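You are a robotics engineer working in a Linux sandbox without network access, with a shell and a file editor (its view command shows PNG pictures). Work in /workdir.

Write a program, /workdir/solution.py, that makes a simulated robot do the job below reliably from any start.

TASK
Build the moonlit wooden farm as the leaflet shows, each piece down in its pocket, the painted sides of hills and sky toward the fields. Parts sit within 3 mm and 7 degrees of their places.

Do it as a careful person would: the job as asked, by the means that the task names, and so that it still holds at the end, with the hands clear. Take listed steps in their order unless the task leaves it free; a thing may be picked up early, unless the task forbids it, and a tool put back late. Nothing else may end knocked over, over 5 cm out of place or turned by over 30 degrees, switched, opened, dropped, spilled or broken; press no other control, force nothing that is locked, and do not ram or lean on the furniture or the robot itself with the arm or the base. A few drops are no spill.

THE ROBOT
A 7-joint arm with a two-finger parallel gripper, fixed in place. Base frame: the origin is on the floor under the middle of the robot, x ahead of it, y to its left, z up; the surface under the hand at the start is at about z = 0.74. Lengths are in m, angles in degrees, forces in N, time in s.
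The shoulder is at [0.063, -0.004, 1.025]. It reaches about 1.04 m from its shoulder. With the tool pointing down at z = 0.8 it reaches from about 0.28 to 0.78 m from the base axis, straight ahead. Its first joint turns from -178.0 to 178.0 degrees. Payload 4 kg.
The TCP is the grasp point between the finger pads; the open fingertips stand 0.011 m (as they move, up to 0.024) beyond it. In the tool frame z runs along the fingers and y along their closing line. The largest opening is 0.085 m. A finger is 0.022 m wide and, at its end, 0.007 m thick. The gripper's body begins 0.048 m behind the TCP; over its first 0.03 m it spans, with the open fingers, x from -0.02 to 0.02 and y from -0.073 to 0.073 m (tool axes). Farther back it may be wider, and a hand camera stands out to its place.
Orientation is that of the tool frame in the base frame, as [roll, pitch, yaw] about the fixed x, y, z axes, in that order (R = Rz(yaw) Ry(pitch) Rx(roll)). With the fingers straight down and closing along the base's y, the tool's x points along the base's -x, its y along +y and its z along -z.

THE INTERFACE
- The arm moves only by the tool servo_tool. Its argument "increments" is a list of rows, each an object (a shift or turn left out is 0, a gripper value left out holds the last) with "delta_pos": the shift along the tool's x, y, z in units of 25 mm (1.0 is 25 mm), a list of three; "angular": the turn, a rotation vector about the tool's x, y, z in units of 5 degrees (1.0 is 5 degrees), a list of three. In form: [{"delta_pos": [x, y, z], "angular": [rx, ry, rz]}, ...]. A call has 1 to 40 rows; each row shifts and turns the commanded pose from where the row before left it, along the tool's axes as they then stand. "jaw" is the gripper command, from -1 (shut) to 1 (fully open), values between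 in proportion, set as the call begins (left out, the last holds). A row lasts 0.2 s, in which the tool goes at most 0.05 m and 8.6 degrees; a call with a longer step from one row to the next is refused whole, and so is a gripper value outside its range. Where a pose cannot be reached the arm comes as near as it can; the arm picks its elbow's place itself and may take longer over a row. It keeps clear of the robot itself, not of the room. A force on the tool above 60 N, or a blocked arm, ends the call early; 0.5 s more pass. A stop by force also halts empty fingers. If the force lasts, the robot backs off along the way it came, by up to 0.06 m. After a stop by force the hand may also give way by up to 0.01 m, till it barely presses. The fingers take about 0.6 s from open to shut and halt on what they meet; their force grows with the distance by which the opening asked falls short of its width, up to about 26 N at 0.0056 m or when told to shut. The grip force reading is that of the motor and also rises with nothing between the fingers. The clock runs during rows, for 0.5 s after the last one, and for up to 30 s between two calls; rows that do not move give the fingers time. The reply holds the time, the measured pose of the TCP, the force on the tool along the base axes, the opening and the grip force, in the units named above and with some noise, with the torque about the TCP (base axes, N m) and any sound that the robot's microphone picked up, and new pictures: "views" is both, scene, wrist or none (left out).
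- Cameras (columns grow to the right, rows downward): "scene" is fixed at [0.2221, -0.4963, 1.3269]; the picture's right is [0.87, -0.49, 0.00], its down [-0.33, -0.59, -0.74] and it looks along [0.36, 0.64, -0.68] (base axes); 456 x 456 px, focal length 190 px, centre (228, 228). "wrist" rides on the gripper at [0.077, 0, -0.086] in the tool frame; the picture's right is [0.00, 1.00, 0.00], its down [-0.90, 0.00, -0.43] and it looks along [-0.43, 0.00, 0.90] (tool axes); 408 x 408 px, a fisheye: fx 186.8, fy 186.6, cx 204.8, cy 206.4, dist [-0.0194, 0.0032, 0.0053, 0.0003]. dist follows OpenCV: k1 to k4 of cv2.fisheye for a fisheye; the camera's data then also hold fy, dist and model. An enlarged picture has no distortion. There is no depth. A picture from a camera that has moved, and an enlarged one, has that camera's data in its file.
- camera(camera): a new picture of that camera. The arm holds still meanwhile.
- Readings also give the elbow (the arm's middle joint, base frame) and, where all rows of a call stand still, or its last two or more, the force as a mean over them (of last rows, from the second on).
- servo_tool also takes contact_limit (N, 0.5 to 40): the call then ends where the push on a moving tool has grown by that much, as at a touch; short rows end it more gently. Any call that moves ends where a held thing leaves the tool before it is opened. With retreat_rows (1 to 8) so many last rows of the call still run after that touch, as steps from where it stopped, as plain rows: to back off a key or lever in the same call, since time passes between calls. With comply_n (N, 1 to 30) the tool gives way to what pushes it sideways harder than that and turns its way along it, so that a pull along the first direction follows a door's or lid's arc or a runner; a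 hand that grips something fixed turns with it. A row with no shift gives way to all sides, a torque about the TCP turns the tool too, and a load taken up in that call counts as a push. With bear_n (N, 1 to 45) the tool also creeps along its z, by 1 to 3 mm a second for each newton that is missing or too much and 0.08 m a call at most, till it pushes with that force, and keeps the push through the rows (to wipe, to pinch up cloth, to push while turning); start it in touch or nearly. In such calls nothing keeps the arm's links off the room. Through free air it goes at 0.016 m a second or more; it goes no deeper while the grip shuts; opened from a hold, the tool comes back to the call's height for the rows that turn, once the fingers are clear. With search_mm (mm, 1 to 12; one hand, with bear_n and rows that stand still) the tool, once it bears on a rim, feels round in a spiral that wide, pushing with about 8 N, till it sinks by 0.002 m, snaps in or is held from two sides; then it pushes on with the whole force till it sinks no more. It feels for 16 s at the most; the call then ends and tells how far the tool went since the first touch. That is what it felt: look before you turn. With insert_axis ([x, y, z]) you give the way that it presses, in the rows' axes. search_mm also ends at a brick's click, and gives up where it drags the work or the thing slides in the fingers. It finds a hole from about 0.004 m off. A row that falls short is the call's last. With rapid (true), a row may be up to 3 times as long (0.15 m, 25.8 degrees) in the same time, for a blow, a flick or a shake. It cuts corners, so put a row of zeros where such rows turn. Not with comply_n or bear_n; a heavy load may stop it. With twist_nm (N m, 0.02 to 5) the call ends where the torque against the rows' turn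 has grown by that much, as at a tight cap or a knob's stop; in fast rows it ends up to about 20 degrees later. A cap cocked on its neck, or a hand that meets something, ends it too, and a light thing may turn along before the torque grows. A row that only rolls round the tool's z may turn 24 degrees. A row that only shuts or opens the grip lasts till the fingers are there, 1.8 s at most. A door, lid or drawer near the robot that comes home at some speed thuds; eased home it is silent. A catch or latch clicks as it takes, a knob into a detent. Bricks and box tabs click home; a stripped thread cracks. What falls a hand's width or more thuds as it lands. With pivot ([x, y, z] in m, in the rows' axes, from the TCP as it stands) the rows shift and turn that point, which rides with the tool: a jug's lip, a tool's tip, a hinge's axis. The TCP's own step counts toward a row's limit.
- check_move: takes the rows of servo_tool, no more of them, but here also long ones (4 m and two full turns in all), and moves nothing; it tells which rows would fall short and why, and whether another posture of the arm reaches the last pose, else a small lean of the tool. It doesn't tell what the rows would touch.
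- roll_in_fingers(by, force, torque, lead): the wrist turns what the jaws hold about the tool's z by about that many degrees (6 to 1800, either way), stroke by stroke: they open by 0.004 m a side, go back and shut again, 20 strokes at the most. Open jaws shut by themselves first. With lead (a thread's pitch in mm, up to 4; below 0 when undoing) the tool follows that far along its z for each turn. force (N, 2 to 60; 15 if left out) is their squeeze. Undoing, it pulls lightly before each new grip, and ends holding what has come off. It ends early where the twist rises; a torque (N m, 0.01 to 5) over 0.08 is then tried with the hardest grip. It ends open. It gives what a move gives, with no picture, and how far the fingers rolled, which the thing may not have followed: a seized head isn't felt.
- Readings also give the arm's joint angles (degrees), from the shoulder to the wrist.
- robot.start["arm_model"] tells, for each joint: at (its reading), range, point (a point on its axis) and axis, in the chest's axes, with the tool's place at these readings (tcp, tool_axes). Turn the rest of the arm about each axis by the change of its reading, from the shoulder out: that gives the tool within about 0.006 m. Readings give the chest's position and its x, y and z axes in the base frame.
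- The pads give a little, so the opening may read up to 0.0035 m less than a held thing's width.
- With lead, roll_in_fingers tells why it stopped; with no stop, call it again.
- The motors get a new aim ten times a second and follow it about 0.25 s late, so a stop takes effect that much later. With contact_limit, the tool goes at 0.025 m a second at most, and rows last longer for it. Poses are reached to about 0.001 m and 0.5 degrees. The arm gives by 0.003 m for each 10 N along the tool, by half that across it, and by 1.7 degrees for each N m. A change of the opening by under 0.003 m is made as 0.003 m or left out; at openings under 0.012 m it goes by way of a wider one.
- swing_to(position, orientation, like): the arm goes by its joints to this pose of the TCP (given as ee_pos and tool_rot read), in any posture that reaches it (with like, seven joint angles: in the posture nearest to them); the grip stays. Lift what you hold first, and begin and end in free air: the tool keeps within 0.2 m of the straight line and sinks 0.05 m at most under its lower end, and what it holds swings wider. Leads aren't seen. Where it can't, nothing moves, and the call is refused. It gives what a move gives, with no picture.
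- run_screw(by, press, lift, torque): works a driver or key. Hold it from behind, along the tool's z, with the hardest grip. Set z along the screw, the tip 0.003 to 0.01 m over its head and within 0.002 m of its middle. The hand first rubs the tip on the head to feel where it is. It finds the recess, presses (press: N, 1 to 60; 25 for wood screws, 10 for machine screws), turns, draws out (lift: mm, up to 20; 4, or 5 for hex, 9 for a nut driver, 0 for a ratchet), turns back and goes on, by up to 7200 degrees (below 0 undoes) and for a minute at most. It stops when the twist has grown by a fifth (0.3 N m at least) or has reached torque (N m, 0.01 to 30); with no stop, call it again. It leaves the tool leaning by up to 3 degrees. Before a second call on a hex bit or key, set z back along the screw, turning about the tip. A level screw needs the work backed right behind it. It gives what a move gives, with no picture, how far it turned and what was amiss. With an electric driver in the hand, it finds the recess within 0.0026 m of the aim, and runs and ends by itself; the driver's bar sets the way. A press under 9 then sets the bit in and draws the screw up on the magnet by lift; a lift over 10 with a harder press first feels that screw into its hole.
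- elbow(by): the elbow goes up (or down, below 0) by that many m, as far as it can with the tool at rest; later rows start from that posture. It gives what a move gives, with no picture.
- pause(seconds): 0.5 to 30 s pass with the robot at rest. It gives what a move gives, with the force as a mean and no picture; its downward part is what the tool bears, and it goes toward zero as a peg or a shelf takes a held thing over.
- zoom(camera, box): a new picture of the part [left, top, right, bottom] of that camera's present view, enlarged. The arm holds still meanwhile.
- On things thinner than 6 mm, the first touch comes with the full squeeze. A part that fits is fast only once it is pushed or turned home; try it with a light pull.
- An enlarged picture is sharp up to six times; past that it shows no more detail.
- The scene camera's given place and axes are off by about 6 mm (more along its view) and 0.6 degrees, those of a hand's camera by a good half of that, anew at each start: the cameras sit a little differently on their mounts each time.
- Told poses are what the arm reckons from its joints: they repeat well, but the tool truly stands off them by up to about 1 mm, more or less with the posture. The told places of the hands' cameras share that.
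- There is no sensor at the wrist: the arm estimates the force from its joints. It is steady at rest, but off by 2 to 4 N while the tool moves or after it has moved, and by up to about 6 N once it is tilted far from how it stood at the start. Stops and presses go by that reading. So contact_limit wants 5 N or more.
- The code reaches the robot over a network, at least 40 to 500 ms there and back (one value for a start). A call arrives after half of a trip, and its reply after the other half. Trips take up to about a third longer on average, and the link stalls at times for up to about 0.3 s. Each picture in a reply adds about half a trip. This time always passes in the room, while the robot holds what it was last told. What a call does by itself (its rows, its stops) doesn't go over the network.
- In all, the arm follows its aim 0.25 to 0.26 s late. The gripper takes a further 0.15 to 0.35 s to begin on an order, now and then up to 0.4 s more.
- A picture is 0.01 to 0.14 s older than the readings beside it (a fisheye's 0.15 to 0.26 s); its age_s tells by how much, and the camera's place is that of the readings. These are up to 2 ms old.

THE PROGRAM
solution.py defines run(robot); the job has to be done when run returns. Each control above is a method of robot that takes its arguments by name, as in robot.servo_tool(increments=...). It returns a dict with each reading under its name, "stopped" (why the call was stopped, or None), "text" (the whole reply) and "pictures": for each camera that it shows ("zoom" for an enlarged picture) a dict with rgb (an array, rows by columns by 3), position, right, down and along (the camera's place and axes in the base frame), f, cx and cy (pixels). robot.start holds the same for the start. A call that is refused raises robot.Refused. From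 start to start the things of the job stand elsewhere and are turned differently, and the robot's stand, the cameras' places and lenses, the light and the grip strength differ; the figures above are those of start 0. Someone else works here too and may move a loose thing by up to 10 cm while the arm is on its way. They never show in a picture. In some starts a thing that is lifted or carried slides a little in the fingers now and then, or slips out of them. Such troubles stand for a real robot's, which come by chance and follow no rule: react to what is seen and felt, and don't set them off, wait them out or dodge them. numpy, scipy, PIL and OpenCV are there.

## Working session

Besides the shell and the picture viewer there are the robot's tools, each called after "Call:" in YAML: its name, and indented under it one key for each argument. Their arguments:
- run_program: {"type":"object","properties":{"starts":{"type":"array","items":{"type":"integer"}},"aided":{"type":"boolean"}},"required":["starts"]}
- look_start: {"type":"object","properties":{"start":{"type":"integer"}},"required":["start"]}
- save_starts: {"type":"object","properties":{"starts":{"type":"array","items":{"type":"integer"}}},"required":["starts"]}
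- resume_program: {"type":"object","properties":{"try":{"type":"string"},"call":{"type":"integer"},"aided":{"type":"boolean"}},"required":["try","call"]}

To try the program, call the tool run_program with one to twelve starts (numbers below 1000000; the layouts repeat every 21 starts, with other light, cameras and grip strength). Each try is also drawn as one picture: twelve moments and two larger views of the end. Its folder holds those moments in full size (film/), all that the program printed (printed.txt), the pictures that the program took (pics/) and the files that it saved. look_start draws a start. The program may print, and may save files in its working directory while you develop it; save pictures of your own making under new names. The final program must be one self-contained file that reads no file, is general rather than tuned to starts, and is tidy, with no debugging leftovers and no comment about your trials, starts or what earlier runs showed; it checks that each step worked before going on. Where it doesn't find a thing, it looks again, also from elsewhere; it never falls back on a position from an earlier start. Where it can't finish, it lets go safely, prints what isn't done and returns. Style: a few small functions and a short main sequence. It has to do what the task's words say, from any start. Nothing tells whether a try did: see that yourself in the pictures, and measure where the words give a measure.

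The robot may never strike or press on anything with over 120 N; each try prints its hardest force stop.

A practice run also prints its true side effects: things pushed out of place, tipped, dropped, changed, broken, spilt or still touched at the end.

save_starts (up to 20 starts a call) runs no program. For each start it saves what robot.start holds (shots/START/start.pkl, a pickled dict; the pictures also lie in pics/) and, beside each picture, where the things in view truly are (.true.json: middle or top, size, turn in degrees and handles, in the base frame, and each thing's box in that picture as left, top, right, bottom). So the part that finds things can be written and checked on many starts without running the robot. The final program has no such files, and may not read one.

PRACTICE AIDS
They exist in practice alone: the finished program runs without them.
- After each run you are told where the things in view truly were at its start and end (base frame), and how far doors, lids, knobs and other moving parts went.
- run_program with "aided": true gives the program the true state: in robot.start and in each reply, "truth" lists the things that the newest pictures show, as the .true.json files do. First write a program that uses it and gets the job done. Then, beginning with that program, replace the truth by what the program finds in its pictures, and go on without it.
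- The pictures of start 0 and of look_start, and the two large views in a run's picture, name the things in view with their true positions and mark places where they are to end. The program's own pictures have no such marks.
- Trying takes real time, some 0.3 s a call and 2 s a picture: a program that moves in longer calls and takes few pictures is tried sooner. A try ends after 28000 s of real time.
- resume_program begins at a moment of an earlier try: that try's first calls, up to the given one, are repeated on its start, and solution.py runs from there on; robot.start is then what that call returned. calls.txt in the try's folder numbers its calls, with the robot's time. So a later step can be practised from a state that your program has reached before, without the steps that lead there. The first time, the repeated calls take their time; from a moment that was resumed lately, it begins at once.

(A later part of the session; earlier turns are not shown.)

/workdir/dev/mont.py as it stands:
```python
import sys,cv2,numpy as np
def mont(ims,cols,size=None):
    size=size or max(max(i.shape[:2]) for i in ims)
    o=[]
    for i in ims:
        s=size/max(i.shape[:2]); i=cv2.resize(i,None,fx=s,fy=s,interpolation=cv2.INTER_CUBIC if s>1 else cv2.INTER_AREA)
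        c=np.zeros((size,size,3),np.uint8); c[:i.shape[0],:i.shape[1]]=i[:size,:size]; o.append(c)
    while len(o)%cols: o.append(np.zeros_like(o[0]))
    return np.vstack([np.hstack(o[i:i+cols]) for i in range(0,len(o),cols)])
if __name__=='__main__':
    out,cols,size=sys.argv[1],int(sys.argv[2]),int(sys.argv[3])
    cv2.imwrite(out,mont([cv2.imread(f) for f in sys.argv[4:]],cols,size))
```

```bash
cd /workdir && cat src/10_geometry.py src/20_kit.py src/30_view.py src/40_board.py
```

```text
"""Builds the moonlit wooden farm in the order of its leaflet, guided by the hand camera."""
import functools
import itertools
from collections import namedtuple

import cv2
import numpy as np
from scipy.optimize import least_squares
from scipy.spatial import ConvexHull
from scipy.spatial.transform import Rotation

MM = 0.001
X, Y, Z = np.eye(3)


class Failed(Exception):
    """A step did not work."""


# ---------------------------------------------------------------- poses

def frame(rotation=np.eye(3), position=(0, 0, 0)):
    pose = np.eye(4)
    pose[:3, :3], pose[:3, 3] = rotation, position
    return pose


def shift(x=0.0, y=0.0, z=0.0):
    return frame(position=(x, y, z))


def turn(axis, degrees):
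    return frame(cv2.Rodrigues(np.radians(degrees) * np.asarray(axis, float))[0])


def nudge(step):
    """The pose for a shift (mm) and a rotation vector (degrees)."""
    return shift(*np.asarray(step[:3]) * MM) @ turn(step[3:6], 1.0)


def inverse(pose):
    return frame(pose[:3, :3].T, -pose[:3, :3].T @ pose[:3, 3])


def apply(pose, points):
    return np.asarray(points) @ pose[:3, :3].T + pose[:3, 3]


def unit(vectors):
    return vectors / np.maximum(np.linalg.norm(vectors, axis=-1, keepdims=True), 1e-12)


def angle(a, b):
    return np.degrees(np.arccos(np.clip(unit(a) @ unit(b), -1, 1)))


def apart(a, b):
    """The distance (m) and the angle (degrees) between two poses."""
    cosine = (np.trace(a[:3, :3].T @ b[:3, :3]) - 1) / 2
    return np.linalg.norm(a[:3, 3] - b[:3, 3]), np.degrees(np.arccos(np.clip(cosine, -1, 1)))


def about(point, rotation):
    return shift(*point) @ rotation @ shift(*-point)


class Relief:
    """A map of the heights of convex solids above the table."""
    CELL, CELLS = 1.5 * MM, 1400

    def __init__(self, solids=(), below=None):
        self.heights = np.full((self.CELLS,) * 2, TABLE_Z, np.float32) if below is None else below.heights.copy()
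        self.grown = {0: self.heights}
        for corners in solids:
            cells = self.cells(corners)
            mask = np.zeros(np.ptp(cells, axis=0) + 1, np.uint8)
            cv2.fillConvexPoly(mask, cv2.convexHull((cells - cells.min(0))[:, ::-1].astype(np.int32)), 1)
            cells = np.argwhere(mask) + cells.min(0)
            planes = ConvexHull(corners).equations
            planes = planes[planes[:, 2] > 0.15]
            tops = (-((cells - self.CELLS // 2) * self.CELL @ planes[:, :2].T + planes[:, 3]) / planes[:, 2]).min(1)
            self.heights[tuple(cells.T)] = np.maximum(self.heights[tuple(cells.T)], tops)

    def cells(self, points):
        return (np.round(points[..., :2] / self.CELL).astype(int) + self.CELLS // 2).clip(0, self.CELLS - 1)

    def at(self, points, around=0):
        """The greatest height within so many cells of each point."""
        if around not in self.grown:
            self.grown[around] = cv2.dilate(self.heights, cv2.getStructuringElement(cv2.MORPH_ELLIPSE, (2 * around + 1,) * 2))
        return self.grown[around][tuple(np.moveaxis(self.cells(points), -1, 0))]

    def cut(self, points):
        """The points, raised to the surface where they are below it."""
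        return np.c_[points[:, :2], np.maximum(points[:, 2], self.at(points))]


# ---------------------------------------------------------------- the kit (sizes in mm)

TABLE_Z = 0.74
MAT_TOP, RACK_TOP, BOARD_TOP, RACK_DEPTH = 8.7 * MM, 22.7 * MM, 28.7 * MM, 10 * MM

# In the board's frame x runs from the fields to the sky and y to the left.
# A pocket is (x, y, diameter) or (x, y, depth, width, turn).
POCKETS = {
    "green tile": (-70, 75, 31, 31, 45), "red tile": (-70, 15, 31, 31, 45), "olive tile": (-70, -45, 31, 31, 45),
    "farmhouse": (-6, -78, 27, 51, 0), "barn": (-13, 100, 27, 45, 0),
    "pumpkin": (-34, -15, 17), "silo": (-10, 48, 23),
    "left tree": (4, 5, 11), "middle tree": (4, -30, 11), "right tree": (-48, -112, 11),
    "wide hill": (30, 62.5, 10, 116, 0), "narrow hill": (30, -75, 10, 91, 0),
    "olive hill": (52, 0, 10, 241, 0), "moon": (71, -35, 9, 13, 0), "sky": (90, 0, 10, 241, 0),
}


def ring(radius, height, count=24):
    angles = np.linspace(0, 2 * np.pi, count, endpoint=False)
    return np.c_[radius * np.cos(angles), radius * np.sin(angles), np.full(count, height)]


def box(xs, ys, zs):
    return np.array(list(itertools.product(xs, ys, zs))) * MM


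def block(depth, width, bottom, top):
    return box((-depth / 2, depth / 2), (-width / 2, width / 2), (bottom, top))


def bevelled(depth, width, height, bevel=0.9):
    return np.vstack([block(depth - 2 * x, width - 2 * y, z, height - z) for x, y, z in bevel * (1 - np.eye(3))])


def lathed(*profile):
    return np.vstack([ring(radius, height) for radius, height in profile]) * MM


def gabled(length, *profile):
    return np.vstack([block(2 * half, length, height, height)[::2] for half, height in profile])


class Shape:
    """A kind of piece, as painted convex solids above its foot.

    It looks alike after a turn by 360 / folds (0: round), sinks so far into its pocket, can lie at these
    tilts about its y axis, and has holds for the fingers: (turn of the closing line from x, width, y, z).
    """

    def __init__(self, *solids, folds, sink, tilts, holds):
        self.solids, self.paint, self.folds, self.sink, self.holds = solids, solids[0][0], folds, sink * MM, holds
        self.rests = [turn(Y, tilt) for tilt in (0, *tilts)] + [turn(X, 90)] * (folds == len(holds) == 2)
        self.twins = [turn(Z, yaw) for yaw in range(0, 360, 360 // (folds or 24))]
        self.points = np.vstack([points for _, points in solids])
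        lines = [np.linspace(points[:, None], points, 12).reshape(-1, 3) for _, points in solids if len(points) < 40]
        self.cloud = np.unique(np.vstack([self.points, *lines]).round(3), axis=0)
        self.size = np.ptp(self.points, axis=0)
        self.middle = Z * self.size[2] / 2
        self.radius = np.linalg.norm(self.points - self.middle, axis=1).max()


def tile(paint):
    return Shape((paint, bevelled(29.8, 29.8, 18.1)), folds=4, sink=8, tilts=[90], holds=[(0, 30, 0, 14), (90, 30, 0, 14)])


def house(paint, width, height):
    return Shape((paint, bevelled(25.8, width - 0.2, height)), ("wood", block(10, 20, height, height + 5)),
                 folds=2, sink=8, tilts=(90, 180), holds=[(0, 26, 0, 24), (90, width, 0, 24)])


def roof(paint, length, tilts, *profile):
    return Shape((paint, gabled(length - 0.45, (15.75, 0), (16, 7.8), *profile)),
                 folds=2, sink=5, tilts=tilts, holds=[(0, 32, 0, 5), (90, length, 0, 10)])


def panel(paint, hold, *skyline):
    posts = [box((-4.5, 4.5), [y], (0, top)) for y, top in skyline]
    return Shape(*[(paint, np.vstack(pair)) for pair in zip(posts, posts[1:])],
                 folds=1, sink=8, tilts=(90, -90), holds=[(0, 9, *hold)])


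SHAPES = {
    "green tile": tile("green"), "red tile": tile("red"), "olive tile": tile("olive"),
    "farmhouse": house("white", 50, 40), "barn": house("red", 44, 36),
    "pumpkin": Shape(("orange", lathed((8.5, 9), (12.3, 13), (13.5, 20), (11.7, 26), (5, 29.5))),
                     ("orange", lathed((7.2, 0), (8, 0.8), (8, 9))), ("green", lathed((2, 29), (2, 35))),
                     folds=0, sink=8, tilts=[80], holds=[(0, 27, 0, 20)]),
    "silo": Shape(("white", lathed((10, 0), (11, 1), (11, 55), (10, 56))), ("wood", lathed((4, 56), (4, 62))),
                  folds=0, sink=8, tilts=[90], holds=[(0, 22, 0, 36)]),
    "dome": Shape(("grey", lathed((12.3, 0), (13, 0.7), (13, 10.7), (8.8, 18), (1, 23))), folds=0, sink=6, tilts=(90, 120), holds=[(0, 26, 0, 7)]),
    "farmhouse roof": roof("grey", 56, [132], (0.7, 24.9)), "barn roof": roof("brown", 50, (122, 150), (10, 17.8), (0.5, 22.9)),
    "tree": Shape(("leaf", lathed((7, 17), (13, 22.8), (12.9, 31.5), (1.9, 65))), ("bark", lathed((5, 0), (5, 18))),
                  folds=0, sink=8, tilts=[107], holds=[(0, 26, 0, 27)]),
    "chimney": Shape(("red", bevelled(11.8, 11.8, 28, 0.75)), folds=4, sink=15, tilts=[90], holds=[(0, 12, 0, 22), (90, 12, 0, 22)]),
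    "wide hill": panel("green", (10, 57), (-57.4, 35.2), (0, 65.6), (20, 71.7), (57.4, 73.8)),
    "narrow hill": panel("green", (-8, 57), (-45, 72), (-10, 66.5), (21, 54), (45, 37)),
    "olive hill": panel("olive", (35, 83), (-119.8, 95.4), (-30, 80), (0, 84.3), (50, 94.4), (85, 90.6), (119.8, 78.8)),
    "moon": Shape(("white", lathed((19.7, -3.8), (19.7, 3.8))[:, ::-1] + 116 * MM * Z), ("navy", block(7.8, 11.7, 0, 98)),
                  folds=2, sink=8, tilts=[90], holds=[(0, 8, 0, 116)]),
    "sky": panel("navy", (0, 125), (-119.8, 126.4), (-70, 136), (0, 139), (70, 136), (119.8, 126.4)),
}

# The leaflet's steps, and for the pieces that sit on another one, that one and the height on it.
STEPS = ["green tile", "red tile", "olive tile", "farmhouse", "barn", "pumpkin", "silo", "dome", "farmhouse roof",
         "barn roof", "left tree", "middle tree", "right tree", "chimney", "wide hill", "narrow hill", "olive hill",
         "moon", "sky"]
STACKED = {"dome": ("silo", 56), "farmhouse roof": ("farmhouse", 40), "barn roof": ("barn", 36),
           "chimney": ("farmhouse roof", 10)}

BOARD = block(210, 280, -20, 0)
RACK = box((-106, 110), (-130, 130), (-14, 0))
LEAFLET = gabled(424, (130, 0), (4, 277)) + 128 * MM * X


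# ---------------------------------------------------------------- pictures

# The ranges of log(red / green), log(blue / green) and brightness, with the table as grey of 190.
PAINTS = {
    "green": ((-1.1, -0.2), (-0.85, -0.1), (0, 300)), "leaf": ((-0.8, -0.15), (-1.8, -0.6), (0, 300)),
    "olive": ((-0.16, 0.28), (-2.4, -0.65), (0, 300)), "orange": ((0.35, 1.1), (-2.2, -0.7), (20, 330)),
    "red": ((0.72, 1.7), (-0.75, 0.05), (20, 330)), "brown": ((0.42, 0.85), (-0.75, -0.15), (0, 220)),
    "bark": ((0.55, 1.4), (-1.4, -0.45), (0, 220)), "wood": ((0.06, 0.34), (-0.62, -0.17), (30, 330)),
    "navy": ((-0.3, 0.12), (0.06, 0.7), (-20, 170)), "grey": ((-0.12, 0.12), (-0.2, 0.16), (0, 118)),
    "white": ((-0.14, 0.15), (-0.225, -0.025), (60, 330)),
}


class View:
    """A picture with its camera; mount corrects the camera's told pose, gain its colours."""

    def __init__(self, picture, mount=np.eye(4), gain=1.0):
        axes = Rotation.from_matrix(np.array([picture[k] for k in ("right", "down", "along")]).T)
        self.told = frame(axes.as_matrix(), picture["position"])
        self.pose = self.told @ mount
        self.focal = np.array([picture["f"], picture.get("fy", picture["f"])])
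        self.centre = np.array([picture["cx"], picture["cy"]]) - 0.5
        self.distortion = picture.get("dist")
        self.raw = picture["rgb"]
        self.hidden = np.zeros(self.raw.shape[:2], np.float32)
        self.balance(gain)

    def balance(self, gain):
        """Sets the colours, and for each paint how well each pixel matches it (0 to 1)."""
        self.rgb = (self.raw * gain).astype(np.float32)
        self.rgb[(self.raw[..., 1] > 250) & (self.raw[..., 2] > 200)] = (255, 250, 230)
        smooth = cv2.GaussianBlur(self.rgb, (0, 0), 0.7) + 4
        traits = np.log(smooth[..., 0] / smooth[..., 1]), np.log(smooth[..., 2] / smooth[..., 1]), smooth.max(-1) - 4
        self.paints = {name: 1 / (1 + np.max([np.abs(2 * trait - low - high) / (high - low)
                                              for trait, (low, high) in zip(traits, ranges)], 0) ** 8)
                       for name, ranges in PAINTS.items()}
        self.painted = np.max([match for name, match in self.paints.items() if name != "wood"], 0)

    def project(self, points, pose=None):
        local = apply(inverse(self.pose if pose is None else pose), points)
        if self.distortion is None:
            return self.centre + self.focal * local[..., :2] / np.maximum(local[..., 2:], 5 * MM)
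        theta = np.arctan2(np.linalg.norm(local[..., :2], axis=-1, keepdims=True), local[..., 2:])
        radius = theta * np.polyval([*self.distortion[::-1], 1], theta ** 2)
        return self.centre + self.focal * radius * unit(local[..., :2])

    def on_level(self, pixels, height):
        rays = np.insert((pixels - self.centre) / self.focal, 2, 1.0, axis=-1) @ self.pose[:3, :3].T
        return self.pose[:3, 3] + rays * (height - self.pose[2, 3]) / rays[..., 2:]

    def pixel_size(self, point):
        return max((point - self.pose[:3, 3]) @ self.pose[:3, 2], 0.05) / self.focal[0]

    def shows(self, pixels, margin=3):
        inside = ((pixels > margin) & (pixels < np.array(self.hidden.shape[::-1]) - 1 - margin)).all(-1)
        return inside & (sample(self.hidden, pixels) < 0.5)

    def silhouette(self, solids):
        return filled(self.hidden.shape, [self.project(corners) for corners in solids])


def filled(size, polygons):
    mask = np.zeros(size, np.float32)
    for pixels in polygons:
        cv2.fillConvexPoly(mask, cv2.convexHull(pixels.clip(-9999, 9999).round().astype(np.int32)), 1)
    return mask


def sample(image, pixels):
    grid = np.array(pixels, np.float32, ndmin=3)
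    return cv2.remap(image, grid, None, cv2.INTER_CUBIC).reshape(pixels.shape[:-1] + image.shape[2:])


# ---------------------------------------------------------------- the board and its surroundings

GRID = 3 * MM


def pocket_outline(x, y, depth, width=None, yaw=0):
    """The corners of a pocket's rim, anticlockwise, in the board's frame."""
    if width is None:
        corners = ring(depth / 2, 0, 24)
    else:
        corners = np.array([(1, 1, 0), (-1, 1, 0), (-1, -1, 0), (1, -1, 0)]) * (depth / 2, width / 2, 0)
    return apply(shift(x, y) @ turn(Z, yaw), corners) * MM


def rim_points(names):
    """Points on the rims of these pockets, and the rims' directions there."""
    points, directions = [], []
    for name in names:
        corners = pocket_outline(*POCKETS[name])
        for a, b in zip(corners, np.roll(corners, -1, 0)):
            count = int(np.linalg.norm(b - a) / (5 * MM)) + 1
            points += [a + (b - a) * (k + 0.5) / count for k in range(count)]
            directions += [unit(b - a)] * count
    return np.array(points), np.array(directions)


def level_grid(centre, height):
    span = np.arange(-0.6, 0.6, GRID)
    return np.stack(np.meshgrid(centre[0] + span, centre[1] + span, [height], indexing="ij"), -1)[:, :, 0]


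def match_board(view, empty=tuple(POCKETS)):
    """The likeliest pose of the board, by the dark pattern of its empty pockets."""
    grid = level_grid(view.pose[:3, 3], TABLE_Z + BOARD_TOP)
    top_view = cv2.GaussianBlur(sample(view.rgb, view.project(grid)), (0, 0), 0.8).clip(1)
    grey = np.log(top_view.mean(-1) + 10)
    wood = (top_view[..., 0] > 1.2 * top_view[..., 2]) & (top_view[..., 0] > 25)
    dark = (cv2.morphologyEx(grey, cv2.MORPH_CLOSE, np.ones((7, 7))) - grey).clip(0, 0.4) * wood
    best = (-1.0, None)
    for yaw in range(0, 360, 4):
        pattern = np.zeros((480, 480), np.float32)
        for pocket in map(POCKETS.get, empty):
            corners = np.round(apply(turn(Z, yaw), pocket_outline(*pocket))[:, 1::-1] / GRID * 4 + 240)
            cv2.fillPoly(pattern, [corners.astype(np.int32)], 1.0 if pocket[2] < 20 else 0.3)
        pattern = cv2.GaussianBlur(pattern, (0, 0), 4)[::4, ::4]
        scores = cv2.matchTemplate(dark, pattern, cv2.TM_CCOEFF_NORMED) * (cv2.blur(dark, (120, 120)) > 0.005)[60:-59, 60:-59]
        row, column = np.unravel_index(scores.argmax(), scores.shape)
        if scores[row, column] > best[0]:
            best = (scores[row, column], shift(*grid[row + 60, column + 60]) @ turn(Z, yaw))
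    return best[1]


def painted_area(views, centre, paint):
    """The points, level with the centre, of the largest area near it that all the views see in this paint."""
    grid = level_grid(centre, centre[2])
    seen = np.min([np.where(view.shows(view.project(grid)), sample(cv2.blur(view.paints[paint], (5, 5)), view.project(grid)), 9)
                   for view in views], 0)
    areas = cv2.connectedComponents(cv2.medianBlur(np.uint8((seen > 0.65) & (seen < 9)), 3))[1]
    near = np.bincount(areas[np.linalg.norm(grid - centre, axis=-1) < 0.3], minlength=2)
    if near[1:].max() < 500:
        raise Failed(f"no {paint} area is in sight")
    return grid[areas == 1 + near[1:].argmax()][:, :2].astype(np.float32)


def find_mat(views, board):
    """The corners of the wooden mat under the board."""
    corners = cv2.boxPoints(cv2.minAreaRect(painted_area(views, apply(board, (MAT_TOP - BOARD_TOP) * Z), "wood")))
    return np.array([(x, y, z) for x, y in corners for z in (TABLE_Z, TABLE_Z + MAT_TOP)])


def find_leaflet(views, board):
    """The corners of the leaflet's stand, by the lower edge of its white page."""
    page = painted_area(views, apply(board, 0.3 * X - BOARD_TOP * Z), "white")
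    corners = cv2.approxPolyDP(cv2.convexHull(page), 5 * MM, True)[:, 0]
    a, b = max(zip(corners, np.roll(corners, -1, 0)), key=lambda side: (side[0] - side[1]) @ board[:2, 1])
    edge = shift(*a, TABLE_Z) @ turn(Z, np.degrees(np.arctan2(b[0] - a[0], a[1] - b[1])))
    back, left = ((page - a) @ edge[:2, :2]).T
    return apply(edge @ shift(y=(left[back < 0.03].min() + left[back < 0.03].max()) / 2), LEAFLET)


def find_rims(view, board, points, directions, reach):
    """Where rim points truly show, looking up to reach (mm) across the rim: points, pixels, normals."""
    pixels = view.project(apply(board, points))
    along = view.project(apply(board, points + MM * directions)) - pixels
    normals = unit(along[:, ::-1] * (-1, 1))
    span = max(2.5, reach * np.median(np.linalg.norm(along, axis=1)))
    steps = np.arange(-span - 1, span + 1, 0.125)
    grey = np.log(sample(view.rgb, pixels[:, None] + steps[:, None] * normals[:, None]).mean(-1) + 400)
    rise = grey[:, 12:] - grey[:, :-12]
    best = rise.argmax(1)
    good = (rise.max(1) > 0.008) & (best > 0) & (best < rise.shape[1] - 1) & view.shows(pixels + span * normals) & view.shows(pixels - span * normals)
    return points[good], (pixels + steps[best + 6, None] * normals)[good], normals[good]


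def fit_board(views, board, mount, reaches, board_play, mount_play, empty=tuple(POCKETS)):
    """Adjusts the board's pose and the camera's mount, each within its play, to the rims in the views.

    Returns both, and the share of the rim points in sight that then fit.
    """
    points, directions = rim_points(empty)
    play, step = np.r_[board_play, mount_play], np.zeros(12)

    def misfit(step):
        placed, mounted = board @ nudge((step * play)[:6]), mount @ nudge((step * play)[6:])
        return np.concatenate([((view.project(apply(placed, at), view.told @ mounted) - pixels) * normals).sum(1)
                               for view, (at, pixels, normals) in zip(views, found)] + [0.3 * step])

    for reach in reaches:
        for view in views:
            view.pose = view.told @ mount @ nudge((step * play)[6:])
        found = [find_rims(view, board @ nudge(step * play), points, directions, reach) for view in views]
        step = least_squares(misfit, step, loss="cauchy", f_scale=0.4 * reach, max_nfev=15).x
    fitting = np.sum(np.abs(misfit(step)[:-12]) < 1.5)
    board, mount = board @ nudge(step * play), mount @ nudge((step * play)[6:])
    in_sight = sum(view.shows(view.project(apply(board, points))).sum() for view in views)
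    return board, mount, fitting / max(in_sight, 40)
```

```bash
cd /workdir && cat src/45_pieces.py src/47_scene.py src/70_setup.py; cat dev/hook.py dev/sum.py dev/ed.py dev/t14.py
```

```text
# ---------------------------------------------------------------- pieces in pictures

def outline(shape, pose, view):
    """For each painted solid: its paint, its points on the piece's silhouette, their pixels and normals."""
    polygons = []
    for _, corners in shape.solids:
        pixels = view.project(apply(pose, corners))
        order = cv2.convexHull(pixels.astype(np.float32), returnPoints=False).ravel()
        sides = np.roll(pixels[order], -1, 0) - pixels[order]
        normals = unit(sides[:, ::-1] * (1, -1))
        polygons.append((corners[np.r_[order, order[0]]], np.linalg.norm(sides, axis=1), normals,
                         (normals * pixels[order]).sum(1)))
    spacing = max(2, max(2 * MM, shape.radius / 25) / view.pixel_size(apply(pose, shape.middle)))
    for (paint, _), (corners, lengths, normals, _) in zip(shape.solids, polygons):
        ends = np.r_[0, np.cumsum(lengths)]
        along = np.linspace(0, ends[-1], min(300, int(ends[-1] / spacing) + 3))[1:-1]
        points = np.transpose([np.interp(along, ends, column) for column in corners.T])
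        pixels, outward = view.project(apply(pose, points)), normals[np.searchsorted(ends, along) - 1]
        free = np.all([((pixels + outward) @ sides.T > limits).any(1) for _, _, sides, limits in polygons], 0)
        free &= view.shows(pixels) & view.shows(pixels + 3 * outward)
        if paint != "wood" and free.any():
            yield paint, points[free], pixels[free], outward[free]


def find_edges(shape, pose, view, ground, reach):
    """The silhouette's points in sight, their normals, and how many pixels out the edge truly is (or NaN)."""
    span = max(3, reach * MM / view.pixel_size(apply(pose, shape.middle)))
    steps = np.arange(-span - 3, span + 3, 0.25)
    found = [(np.zeros((0, 3)), np.zeros((0, 2)), np.zeros(0))]
    for paint, points, pixels, normals in outline(shape, pose, view):
        lines = pixels[:, None] + steps[:, None] * normals[:, None]
        match, colour = cv2.blur(sample(view.paints[paint], lines), (7, 1)), sample(view.rgb, lines)
        drop = (match[:, :-24] - match[:, 24:]).clip(0)
        strength = drop * np.linalg.norm(colour[:, 15:-9] - colour[:, 9:-15], axis=-1)
        rows, best = np.arange(len(lines)), (strength / (1 + (steps[12:-12] / span) ** 2)).argmax(1)
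        peak = (strength - 0.6 * strength[rows, best, None]).clip(1e-9) * (np.abs(steps[12:-12] - steps[best + 12, None]) < 2)
        offsets = np.where((drop[rows, best] > 0.2) & (strength[rows, best] > 2), peak @ steps[12:-12] / peak.sum(1), np.nan)
        inside, spots = pixels - 2 * normals, apply(pose, points)
        covered = (sample(view.painted, inside) > 0.7) & (match.max(1) < 0.5)
        in_sight = ~covered & (spots[:, 2] > ground.at(spots) - 3 * MM)
        found.append((points[in_sight], normals[in_sight], offsets[in_sight]))
    return [np.concatenate(column) for column in zip(*found)]


def fit_piece(shape, pose, views, ground, play, reaches=(6, 4, 3, 2, 1.5), axes=np.eye(3)):
    """Adjusts a piece's pose to its silhouettes, within a play (mm, degrees) along and about the axes."""
    pivot, step = frame(axes, apply(pose, shape.middle)), np.zeros(7)

    def moved(step):
        return pivot @ nudge(step) @ inverse(pivot) @ pose

    for reach in reaches:
        equations = [np.zeros((0, 9))]
        for view in views:
            points, normals, offsets = find_edges(shape, moved(step), view, ground, reach)
            size = view.pixel_size(pivot[:3, 3]) / MM
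            pixels = view.project(np.array([apply(moved(step + 0.1 * change), points) for change in np.eye(7)]))
            slopes = np.c_[((pixels[:6] - pixels[6]) * normals).sum(-1).T * size / 0.1, np.ones(len(points))]
            noise = np.full(len(points), np.hypot(0.15, 0.4 * size))
            equations.append(np.c_[slopes, offsets * size + slopes[:, :6] @ step[:6], noise][~np.isnan(offsets)])
        slopes, wanted, noise = np.split(np.vstack(equations), (7, 8), axis=1)
        for _ in range(4):
            misfit = (slopes @ step[:, None] - wanted) / np.maximum(0.25 * reach, 2 * noise)
            weighted = slopes / (1 + misfit ** 2) / (4 * noise ** 2)
            step = np.linalg.solve(weighted.T @ slopes + np.diag(1 / np.r_[play, 0.3] ** 2), weighted.T @ wanted).ravel()
    return moved(step)


def likeness(shape, pose, views, ground):
    """How well the views show the piece in this pose, by its outline and its paints (0 to 1)."""
    edges, paints = [np.zeros(3)], [np.zeros(10)]
    for view in views:
        offsets = find_edges(shape, pose, view, ground, 2)[2]
        edges.append(np.nan_to_num(np.exp(-(offsets / np.hypot(1.2, MM / view.pixel_size(pose[:3, 3]))) ** 2)))
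        match = np.full(view.hidden.shape, np.nan, np.float32)
        solids = [(paint, ground.cut(apply(pose, corners))) for paint, corners in shape.solids]
        for paint, corners in sorted(solids, key=lambda solid: -np.linalg.norm(solid[1].mean(0) - view.pose[:3, 3])):
            np.copyto(match, view.paints[paint], where=view.silhouette([corners]) > view.hidden)
        paints.append(match[(match > 0.4) | (match >= 0) & (view.painted < 0.7)] > 0.4)
    return np.concatenate(edges).mean() * np.concatenate(paints).mean()


def showing(views, shape, pose):
    return [view for view in views if view.shows(view.project(apply(pose, shape.points))).mean() > 0.25]


def guesses(shape, view, taken, ground, attitudes):
    """For each patch of the piece's paint outside the taken area: a rough score and the pose that covers it best."""
    match = np.where((view.hidden > 0) | (taken > 0), 0.4, view.paints[shape.paint]).astype(np.float32)
    patches = cv2.morphologyEx((match > 0.55).astype(np.uint8), cv2.MORPH_OPEN, np.ones((4, 4)))
    solids = [corners for paint, corners in shape.solids if paint == shape.paint]
    middle = np.vstack(solids).mean(0)
    for (left, top, width, height, area), centre in zip(*(part[1:] for part in cv2.connectedComponentsWithStats(patches)[2:])):
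        size = view.pixel_size(view.on_level(centre, TABLE_Z))
        if not 0.25 * np.prod(np.sort(shape.size)[:2]) < area * size ** 2 < 40 * shape.radius ** 2:
            continue
        floor, border = ground.at(view.on_level(centre, TABLE_Z + BOARD_TOP)), int(2 * shape.radius / size)
        gains = cv2.copyMakeBorder(match - 0.5, *[border] * 4, cv2.BORDER_CONSTANT, value=-0.1)
        gains, tried = gains[top:top + height + 2 * border, left:left + width + 2 * border], []
        for attitude in attitudes:
            level = floor - apply(attitude, shape.points - middle)[:, 2].min()
            pose = shift(*view.on_level(centre, level)) @ attitude @ shift(*-middle)
            polygons = [view.project(apply(pose, corners)) for corners in solids]
            corner, extent = np.vstack(polygons).min(0), np.ptp(np.vstack(polygons), axis=0).astype(int) + 1
            mask = filled(np.minimum(extent[::-1], gains.shape), [pixels - corner for pixels in polygons])
            _, gain, _, at = cv2.minMaxLoc(cv2.matchTemplate(gains, mask, cv2.TM_CCORR))
            spot = view.on_level(centre - corner + at + (left - border, top - border), level)
            tried.append((gain / max(area, mask.sum()), shift(*spot) @ attitude @ shift(*-middle)))
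        yield max(tried, key=lambda guess: guess[0])


def fit_resting(shape, pose, views, ground, lean):
    """The likeness and pose of a piece that rests on something, leaning by up to about so many degrees."""
    views = showing(views, shape, pose)
    pose = fit_piece(shape, pose, views, ground, (20, 20, 5, lean, lean, 15), (8, 8, 5, 3))
    corners = apply(pose, shape.points)
    levels = np.sort(ground.at(corners))
    gaps = corners[:, 2].min() - levels[np.diff(levels, prepend=0) > 3 * MM]
    if pose[2, 2] > 0.99 and ground.at(pose[:3, 3]) > TABLE_Z + 2 * MAT_TOP:
        gaps = np.r_[gaps, gaps[-1] + (shape.sink if levels[-1] > TABLE_Z + RACK_TOP + 3 * MM else RACK_DEPTH)]
    poses = [fit_piece(shape, shift(z=-gap) @ pose, views, ground, (20, 20, 0.4, lean, lean, 15), (5, 3, 1.5))
             for gap in [*gaps[gaps < 14 * MM]] + [0] * int(gaps[-1] > 5 * MM)]
    return max(((likeness(shape, pose, views, ground), pose) for pose in poses), key=lambda find: find[0])


def find_piece(shape, views, taken, ground, enough=1.0):
    """The likeness and the pose of the best match for a piece; standing counts as likelier than fallen or leaning."""
    best = (0.0, None)
    for fallen, rest in enumerate(shape.rests):
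        attitudes = [turn(Z, yaw) @ rest for yaw in range(0, 360 if fallen else 360 // (shape.folds or 360), 15)]
        rough = [guess for view, mask in zip(views, taken) for guess in guesses(shape, view, mask, ground, attitudes)]
        for _, pose in sorted(rough, key=lambda guess: -guess[0])[:4]:
            flips = (0, 180) if fallen or shape.folds == 1 else [0]
            for flip, lean in itertools.product(flips, (0.01, 10)):
                score, fitted = fit_resting(shape, about(apply(pose, shape.middle), turn(Z, flip)) @ pose, views, ground, lean)
                best = max(best, (score - 0.04 * bool(fallen) - 0.005 * lean, fitted), key=lambda find: find[0])
            if best[0] > enough:
                return best
    return best


# ---------------------------------------------------------------- what stands where

def kind(place):
    return "tree" if place.endswith("tree") else place


class Piece:
    def __init__(self, name):
        self.name, self.shape, self.pose = name, SHAPES[name], None

    def solids(self):
        return [] if self.pose is None else [apply(self.pose, corners) for _, corners in self.shape.solids]

    @property
    def middle(self):
        return apply(self.pose, self.shape.middle)

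    @property
    def top(self):
        return apply(self.pose, self.shape.points)[:, 2].max()


class Scene:
    """The board, its surroundings and the pieces, as far as they have been seen.

    The rack's frame has the sky's slot where the board's frame has it; that slot is the place called "rack".
    """

    def __init__(self, board, views):
        self.board, self.mat, self.leaflet = board, find_mat(views, board), find_leaflet(views, board)
        self.pieces = [Piece(name) for name in sorted([*SHAPES, "tree", "tree"], key=lambda name: -SHAPES[name].radius)]
        self.sky, self.rack, self.seated = self.pieces[0], None, {}
        front = apply(inverse(board), self.mat)[:, 0].min() / MM - 40
        self.table = apply(board, box((front, front + 650), (-600, 600), (-29, 20)))
        self.move_board(board)
        self.search(views, [self.sky])
        if self.sky.pose is None:
            raise Failed("the sky is not in sight")
        self.rack = frame(board[:3, :3], (*self.sky.middle[:2], TABLE_Z + RACK_TOP)) @ shift(-POCKETS["sky"][0] * MM)
        self.sky.pose = None
        self.move_board(board)

    def move_board(self, board):
        """Notes where the board is now, with all that sits in it."""
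        for piece in self.seated.values():
            piece.pose = board @ inverse(self.board) @ piece.pose
        self.board = board
        self.ground = Relief([self.mat, apply(board, BOARD)] + ([] if self.rack is None else [apply(self.rack, RACK)]))

    def empty_pockets(self):
        return [place for place in POCKETS if place not in self.seated]

    def loose(self, name):
        return [piece for piece in self.pieces if piece.name == name and piece not in self.seated.values()]

    def seat(self, place):
        """The pose in which a piece sits home in that place."""
        if place in STACKED:
            return self.seated[STACKED[place][0]].pose @ shift(z=STACKED[place][1] * MM)
        if place == "rack":
            return self.rack @ shift(POCKETS["sky"][0] * MM, 0, -RACK_DEPTH)
        x, y, *size = POCKETS[place]
        return self.board @ shift(x * MM, y * MM, -SHAPES[kind(place)].sink) @ turn(Z, sum(size[2:]))

    def relief(self, *without):
        solids = [solid for piece in self.pieces if piece not in without for solid in piece.solids()]
        return Relief([self.leaflet] + solids, self.ground)

    def search(self, views, pieces, enough=0.7):
        """Looks in the views for those of the pieces whose place isn't known."""
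        for piece in pieces:
            if piece.pose is None:
                known = [self.leaflet] + [solid for other in self.pieces for solid in other.solids()]
                taken = [cv2.dilate(view.silhouette(known), np.ones((5, 5))) + 1 - view.silhouette([self.table]) for view in views]
                score, pose = find_piece(piece.shape, views, taken, self.ground, enough)
                piece.pose = pose if score > 0.35 else None
                piece.score = score; keep('find', piece.name, pose, views)  # DEV
                if score < 0.55: note('  find', piece.name, score, None if pose is None else (vec(inverse(self.board) @ pose)[:3], round(angle(Z, pose[:3, 2]))))  # DEV


# ---------------------------------------------------------------- getting to know the table

SURVEY = [(-0.1, -0.33), (-0.1, -0.11), (-0.1, 0.11), (-0.1, 0.33), (0.15, 0.33), (0.15, 0.11), (0.13, -0.11), (0.13, -0.33)]
FIXED = [0.01] * 6


def fly(arm, target):
    """Goes to a pose through free air, twisting the hand first, and comes to rest."""
    arm.twist_to(arm.twist(target))
    arm.travel(target, rest=3)


def find_board(arm, eye):
    fly(arm, frame(arm.aim[:3, :3], (*arm.aim[:2, 3], TABLE_Z + 0.34)))
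    for reach, bearing in itertools.product((0.47, 0.58), (-20, 30, -60, 70)):
        fly(arm, eye.vantage(apply(turn(Z, bearing), (reach, 0, TABLE_Z)), 0.45 * Z))
        view = eye.zoom(match_board(eye.wide())[:3, 3], 0.15)
        board, _, share = fit_board([view], match_board(view), eye.mount, (5, 4, 2), (10, 10, 10, 1, 1, 3), FIXED)
        if share > 0.7:
            return board
    raise Failed("the board is not in sight")


def calibrate(arm, eye, board):
    """Finds how the camera truly sits, from tilted, shifted and turned views of the board; returns the board's pose."""
    centre, views = board[:3, 3], []
    tilted = [eye.vantage(centre, board[:3, :3] @ offset) for offset in ((0, 0.13, 0.2), (0.12, 0, 0.2), (0, -0.13, 0.2))]
    level = [arm.pose_at(np.r_[apply(board, (0, y, z)), 0, 0, 0, twist])
             for y, z, twist in ((-0.13, 0.2, 0), (0.13, 0.2, 0), (0, 0.2, 0), (0, 0.1, 110), (0, 0.1, -110), (0, 0.1, 0))]
    fly(arm, shift(z=0.12) @ level[2])
    for index, pose in enumerate(tilted + level):
        fly(arm, pose)
        views.append(eye.zoom(centre, 0.1) if index < 6 else eye.zoom(centre + 0.02 * pose[:3, 0], 0.06))
    for some, reaches in ((views[:6], (5, 4, 3)), (views, (4, 3, 2, 1, 1))):
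        board, eye.mount, share = fit_board(some, board, eye.mount, reaches, (10, 10, 2, 0.1, 0.1, 2), (4, 4, 4, 0.5, 0.5, 0.5))
    note("CAL", share, vec(eye.mount), vec(board))  # DEV
    if share < 0.7:
        raise Failed("the camera could not be calibrated")
    fly(arm, shift(z=0.12) @ level[2])
    return shift(*board[:3, 3]) @ turn(Z, np.degrees(np.arctan2(board[1, 0], board[0, 0])))


def survey(arm, eye, board, spots):
    """Views from high above these spots of the board's plane."""
    views = []
    for x, y in spots:
        fly(arm, eye.vantage(apply(board, (x, y, -0.02)), 0.42 * Z))
        views.append(eye.zoom(apply(board, (x, y, -0.02)), 0.22))
    return views


def explore(arm, eye):
    """Finds the board, sets the camera's mount and colours, and finds the pieces."""
    board = calibrate(arm, eye, find_board(arm, eye))
    views = survey(arm, eye, board, SURVEY)
    colours = np.vstack([view.raw[::4, ::4].reshape(-1, 3) for view in views])
    eye.gain = 190 / np.median(colours[(colours.min(1) > 100) & (colours.max(1) < 1.3 * colours.min(1))], 0)
    for view in views:
        view.balance(eye.gain)
    scene = Scene(board, views)
    scene.search(views, scene.pieces)
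    return scene


import pickle as _pickle, time as _time, os as _os, builtins as _b, traceback as _tb
np.set_printoptions(suppress=True, precision=1, linewidth=200)
LOG, KEEP, CTX = [], [], {}
def _logged(method):
    def wrapped(self, *a, **k):
        v = method(self, *a, **k); CTX['arm'] = self.arm
        LOG.append(dict(told=v.told, pose=v.pose, focal=v.focal, centre=v.centre, distortion=v.distortion, gain=self.gain, tool=self.arm.pose, args=a,
                        gap=self.arm.state['finger_gap'], time=self.arm.state['time'], q=self.arm.state['joint angles'], png=cv2.imencode('.png', v.raw)[1]))
        v.index = len(LOG) - 1
        return v
    return wrapped
Eye.zoom, Eye.wide = _logged(Eye.zoom), _logged(Eye.wide)
def dump(**extra): _pickle.dump(dict(log=LOG, keep=KEEP, **extra), open('log.pkl', 'wb'))
def vec(T): return np.r_[T[:3,3]*1000,Rotation.from_matrix(T[:3,:3]).as_rotvec(degrees=True)]
def note(*a):
    with open('out.txt', 'a') as f: _b.print('%5.0f v%-3d' % (CTX['arm'].state['time'] if CTX else 0, len(LOG) - 1), *[('%.2f' % x if isinstance(x, (float, np.floating)) else x) for x in a], file=f)
def keep(tag, name, pose, views): KEEP.append((tag, name, pose, [v.index for v in views]))
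_run = run
def run(robot):
    try: _run(robot)
    except Exception: note(_tb.format_exc()); print('CRASH', _tb.format_exc()[-400:])
    note('END cpu', _time.process_time()); dump()
import sys,re,glob
for f in sorted(glob.glob(f'/workdir/runs/{sys.argv[1]}*/out.txt')):
    out=[];last=None
    for l in open(f):
        t=l[11:].strip()
        if t.startswith('STEP'):
            if t!=last: out.append([t[5:],''])
            last=t
        elif not out: continue
        elif t.startswith('down'): out[-1][1]+='M' if 'MISS' in t else '.'
        elif 'SLID' in t: out[-1][1]+='s'
        elif 'FREE' in t: out[-1][1]+='f'
        elif 'ASIDE' in t: out[-1][1]+='A'
        elif t.startswith(('FAILED','STOP','SHORT','gone','Traceback','MOVED')): out[-1][1]+=f' <{l[:5].strip()} {t[:64]}> '
        elif t.startswith('inspect') and float(t.split()[-1])>5: out[-1][1]+=f' <moved {t.split()[-1]}> '
    print(f.split('/')[-2],l[:10].strip(),'|',' | '.join(f'{n} {e}' for n,e in out if e!='.')[:int(sys.argv[2]) if sys.argv[2:] else 900])
def sub(f,a,b,n=1):
    f='/workdir/src/'+f;s=open(f).read(); assert a in s,(f,a); open(f,'w').write(s.replace(a,b) if n==0 else s.replace(a,b,n))
def between(f,a,b,new):
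    f='/workdir/src/'+f;s=open(f).read();i=s.index(a);j=s.index(b,i+1) if b else len(s);open(f,'w').write(s[:i]+new+s[j:])
from util import *
V,d=loadf(sys.argv[1]);ims=[]
for i in map(int,sys.argv[3:]):
    im=bgr(V[i],i)
    for tag,name,pose,idx in d['keep']:
        if i in idx and pose is not None and tag!='held0':
            if name: draw(im,V[i],SHAPES[name],pose)
            else:
                for u in V[i].project(apply(pose,rim_points(POCKETS)[0])): cv2.circle(im,tuple(u.round().astype(int)),0,(255,255,0),-1)
    ims.append(im)
sheet(ims,int(sys.argv[2]),'/tmp/a.png')
```

```bash
cd /workdir; cat dev/util.py; ls runs | tail -20
```

```text
import sys,pickle,time,json,glob,types;sys.path.insert(0,'/workdir/dev')
from core import *
from mont import mont
np.set_printoptions(suppress=True,precision=2,linewidth=200)
def load(run):
    d=pickle.load(open(f'/workdir/runs/{run}/log.pkl','rb'));V=[]
    for i,l in enumerate(d['log']):
        v=View.__new__(View);v.__dict__.update(l);v.raw=cv2.imdecode(l['png'],1);v.hidden=np.zeros(v.raw.shape[:2],np.float32);v.rgb=(v.raw*l['gain']).astype(np.float32);v.index=i;V.append(v)
    return V,d
def vec(T): return np.r_[T[:3,3]*1000,Rotation.from_matrix(T[:3,:3]).as_rotvec(degrees=True)]
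def bgr(v,txt=None):
    im=np.ascontiguousarray(v.rgb.clip(0,255).astype(np.uint8)[:,:,::-1])
    if txt is not None: cv2.putText(im,str(txt),(5,20),0,.7,(0,255,255),2)
    return im
def truth(s):
    T={}
    for c in('scene','wrist'):
        for x in json.load(open(f'/workdir/shots/{s%21}/pics/000_{c}.true.json'))['things']: T[x['name'],tuple(x['centre'])]=x
    return list(T.values())
def true_board(s):
    sky=[x for x in truth(s) if 'sky' in x['name']][0]
    return shift(*sky['centre'][:2],.769)@turn(Z,sky['yaw']+90)@shift(-.118,-.28)
def fake_arm(s=0): return Arm(types.SimpleNamespace(start=pickle.load(open(f'/workdir/shots/{s}/start.pkl','rb'))))
NAMES={'night sky panel':'sky','olive hill panel':'olive hill','wide green hill':'wide hill','narrow green hill':'narrow hill','wooden moon':'moon','wooden tree':'tree','green field tile':'green tile','red field tile':'red tile','olive field tile':'olive tile','wooden barn':'barn','barn roof':'barn roof','wooden farmhouse':'farmhouse','farmhouse roof':'farmhouse roof','wooden chimney':'chimney','wooden silo':'silo','silo dome':'dome','wooden pumpkin':'pumpkin'}
def load13(s):
    V,d=load(f'013_start{s}');B,M=pickle.load(open('/workdir/dev/cal13.pkl','rb'))[s]
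    px=np.vstack([v.raw[::4,::4].reshape(-1,3) for v in V[10:18]]).astype(float);g=190/np.median(px[(px.min(1)>110)&(px.max(1)<1.3*px.min(1))],0)
    for v in V: v.pose=v.told@M;v.gain=g;v.balance(g)
    return V,B,M
S13=(0,1,2,4,7,8,10,13,14,15)

def load78():
    M=nudge([-2.3,-.8,-3.5,0,.05,-.12]);o={}
    for n in '78':
        for i,l in enumerate(pickle.load(open(f'/workdir/runs/00{n}_start0/log.pkl','rb'))):
            if l['tag'] not in('hand','multi'): v=o[f'{n}.{i}']=View(l['pic'],M,190/np.array([191.9,192.6,194.0]));v.tag=l['tag']
    return o
PC=dict(green=(120,160,0),leaf=(0,255,0),olive=(0,220,220),orange=(0,140,255),brown=(30,60,130),red=(0,0,255),navy=(255,0,0),grey=(200,0,200),white=(255,255,255),wood=(70,70,70))
def labels(v):
    im=np.zeros(v.rgb.shape,np.uint8)
    for n,c in PC.items(): im[v.paints[n]>.5]=c
    return im
def draw(im,v,shape,pose,col=(255,255,0),k=1):
    for _,_,px,_ in outline(shape,pose,v):
        for u in px: cv2.circle(im,tuple(((u+.5)*k-.5).round().astype(int)),0 if k<2 else 1,col,-1)
    return im
def cmp_truth(s,name,pose):
    c=apply(pose,SHAPES[name].middle);T=[x for x in truth(s) if NAMES[x['name']]==name]
    if not T: return ''
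    x=min(T,key=lambda x:np.linalg.norm(c-x['centre']));return 'err %s tilt %d'%(((c-x['centre'])*1000).round(1),x['tilt'])
def loadf(run):
    V,d=load(run)
    class L(list):
        def __getitem__(s,i):
            if isinstance(i,slice): return [s[k] for k in range(*i.indices(len(s)))]
            v=list.__getitem__(s,i)
            if not hasattr(v,'paints'): v.balance(v.gain);v.hidden=v.silhouette([apply(v.tool,l) for l in finger_links(v.gap)])
            return v
    return L(V),d
def sheet(ims,cols,out,size=None):
    if size: ims=[cv2.resize(i,(size,size),interpolation=cv2.INTER_AREA) for i in ims]
    ims=ims+[ims[0]*0]*(-len(ims)%cols)
    cv2.imwrite(out,np.vstack([np.hstack(ims[k:k+cols]) for k in range(0,len(ims),cols)]))
011_start0
012_start0
013_start0
013_start1
013_start10
013_start13
013_start14
013_start15
013_start2
013_start4
013_start7
013_start8
014_start13
014_start4
015_start4
016_start4
017_start1
017_start13
017_start3
017_start4
```

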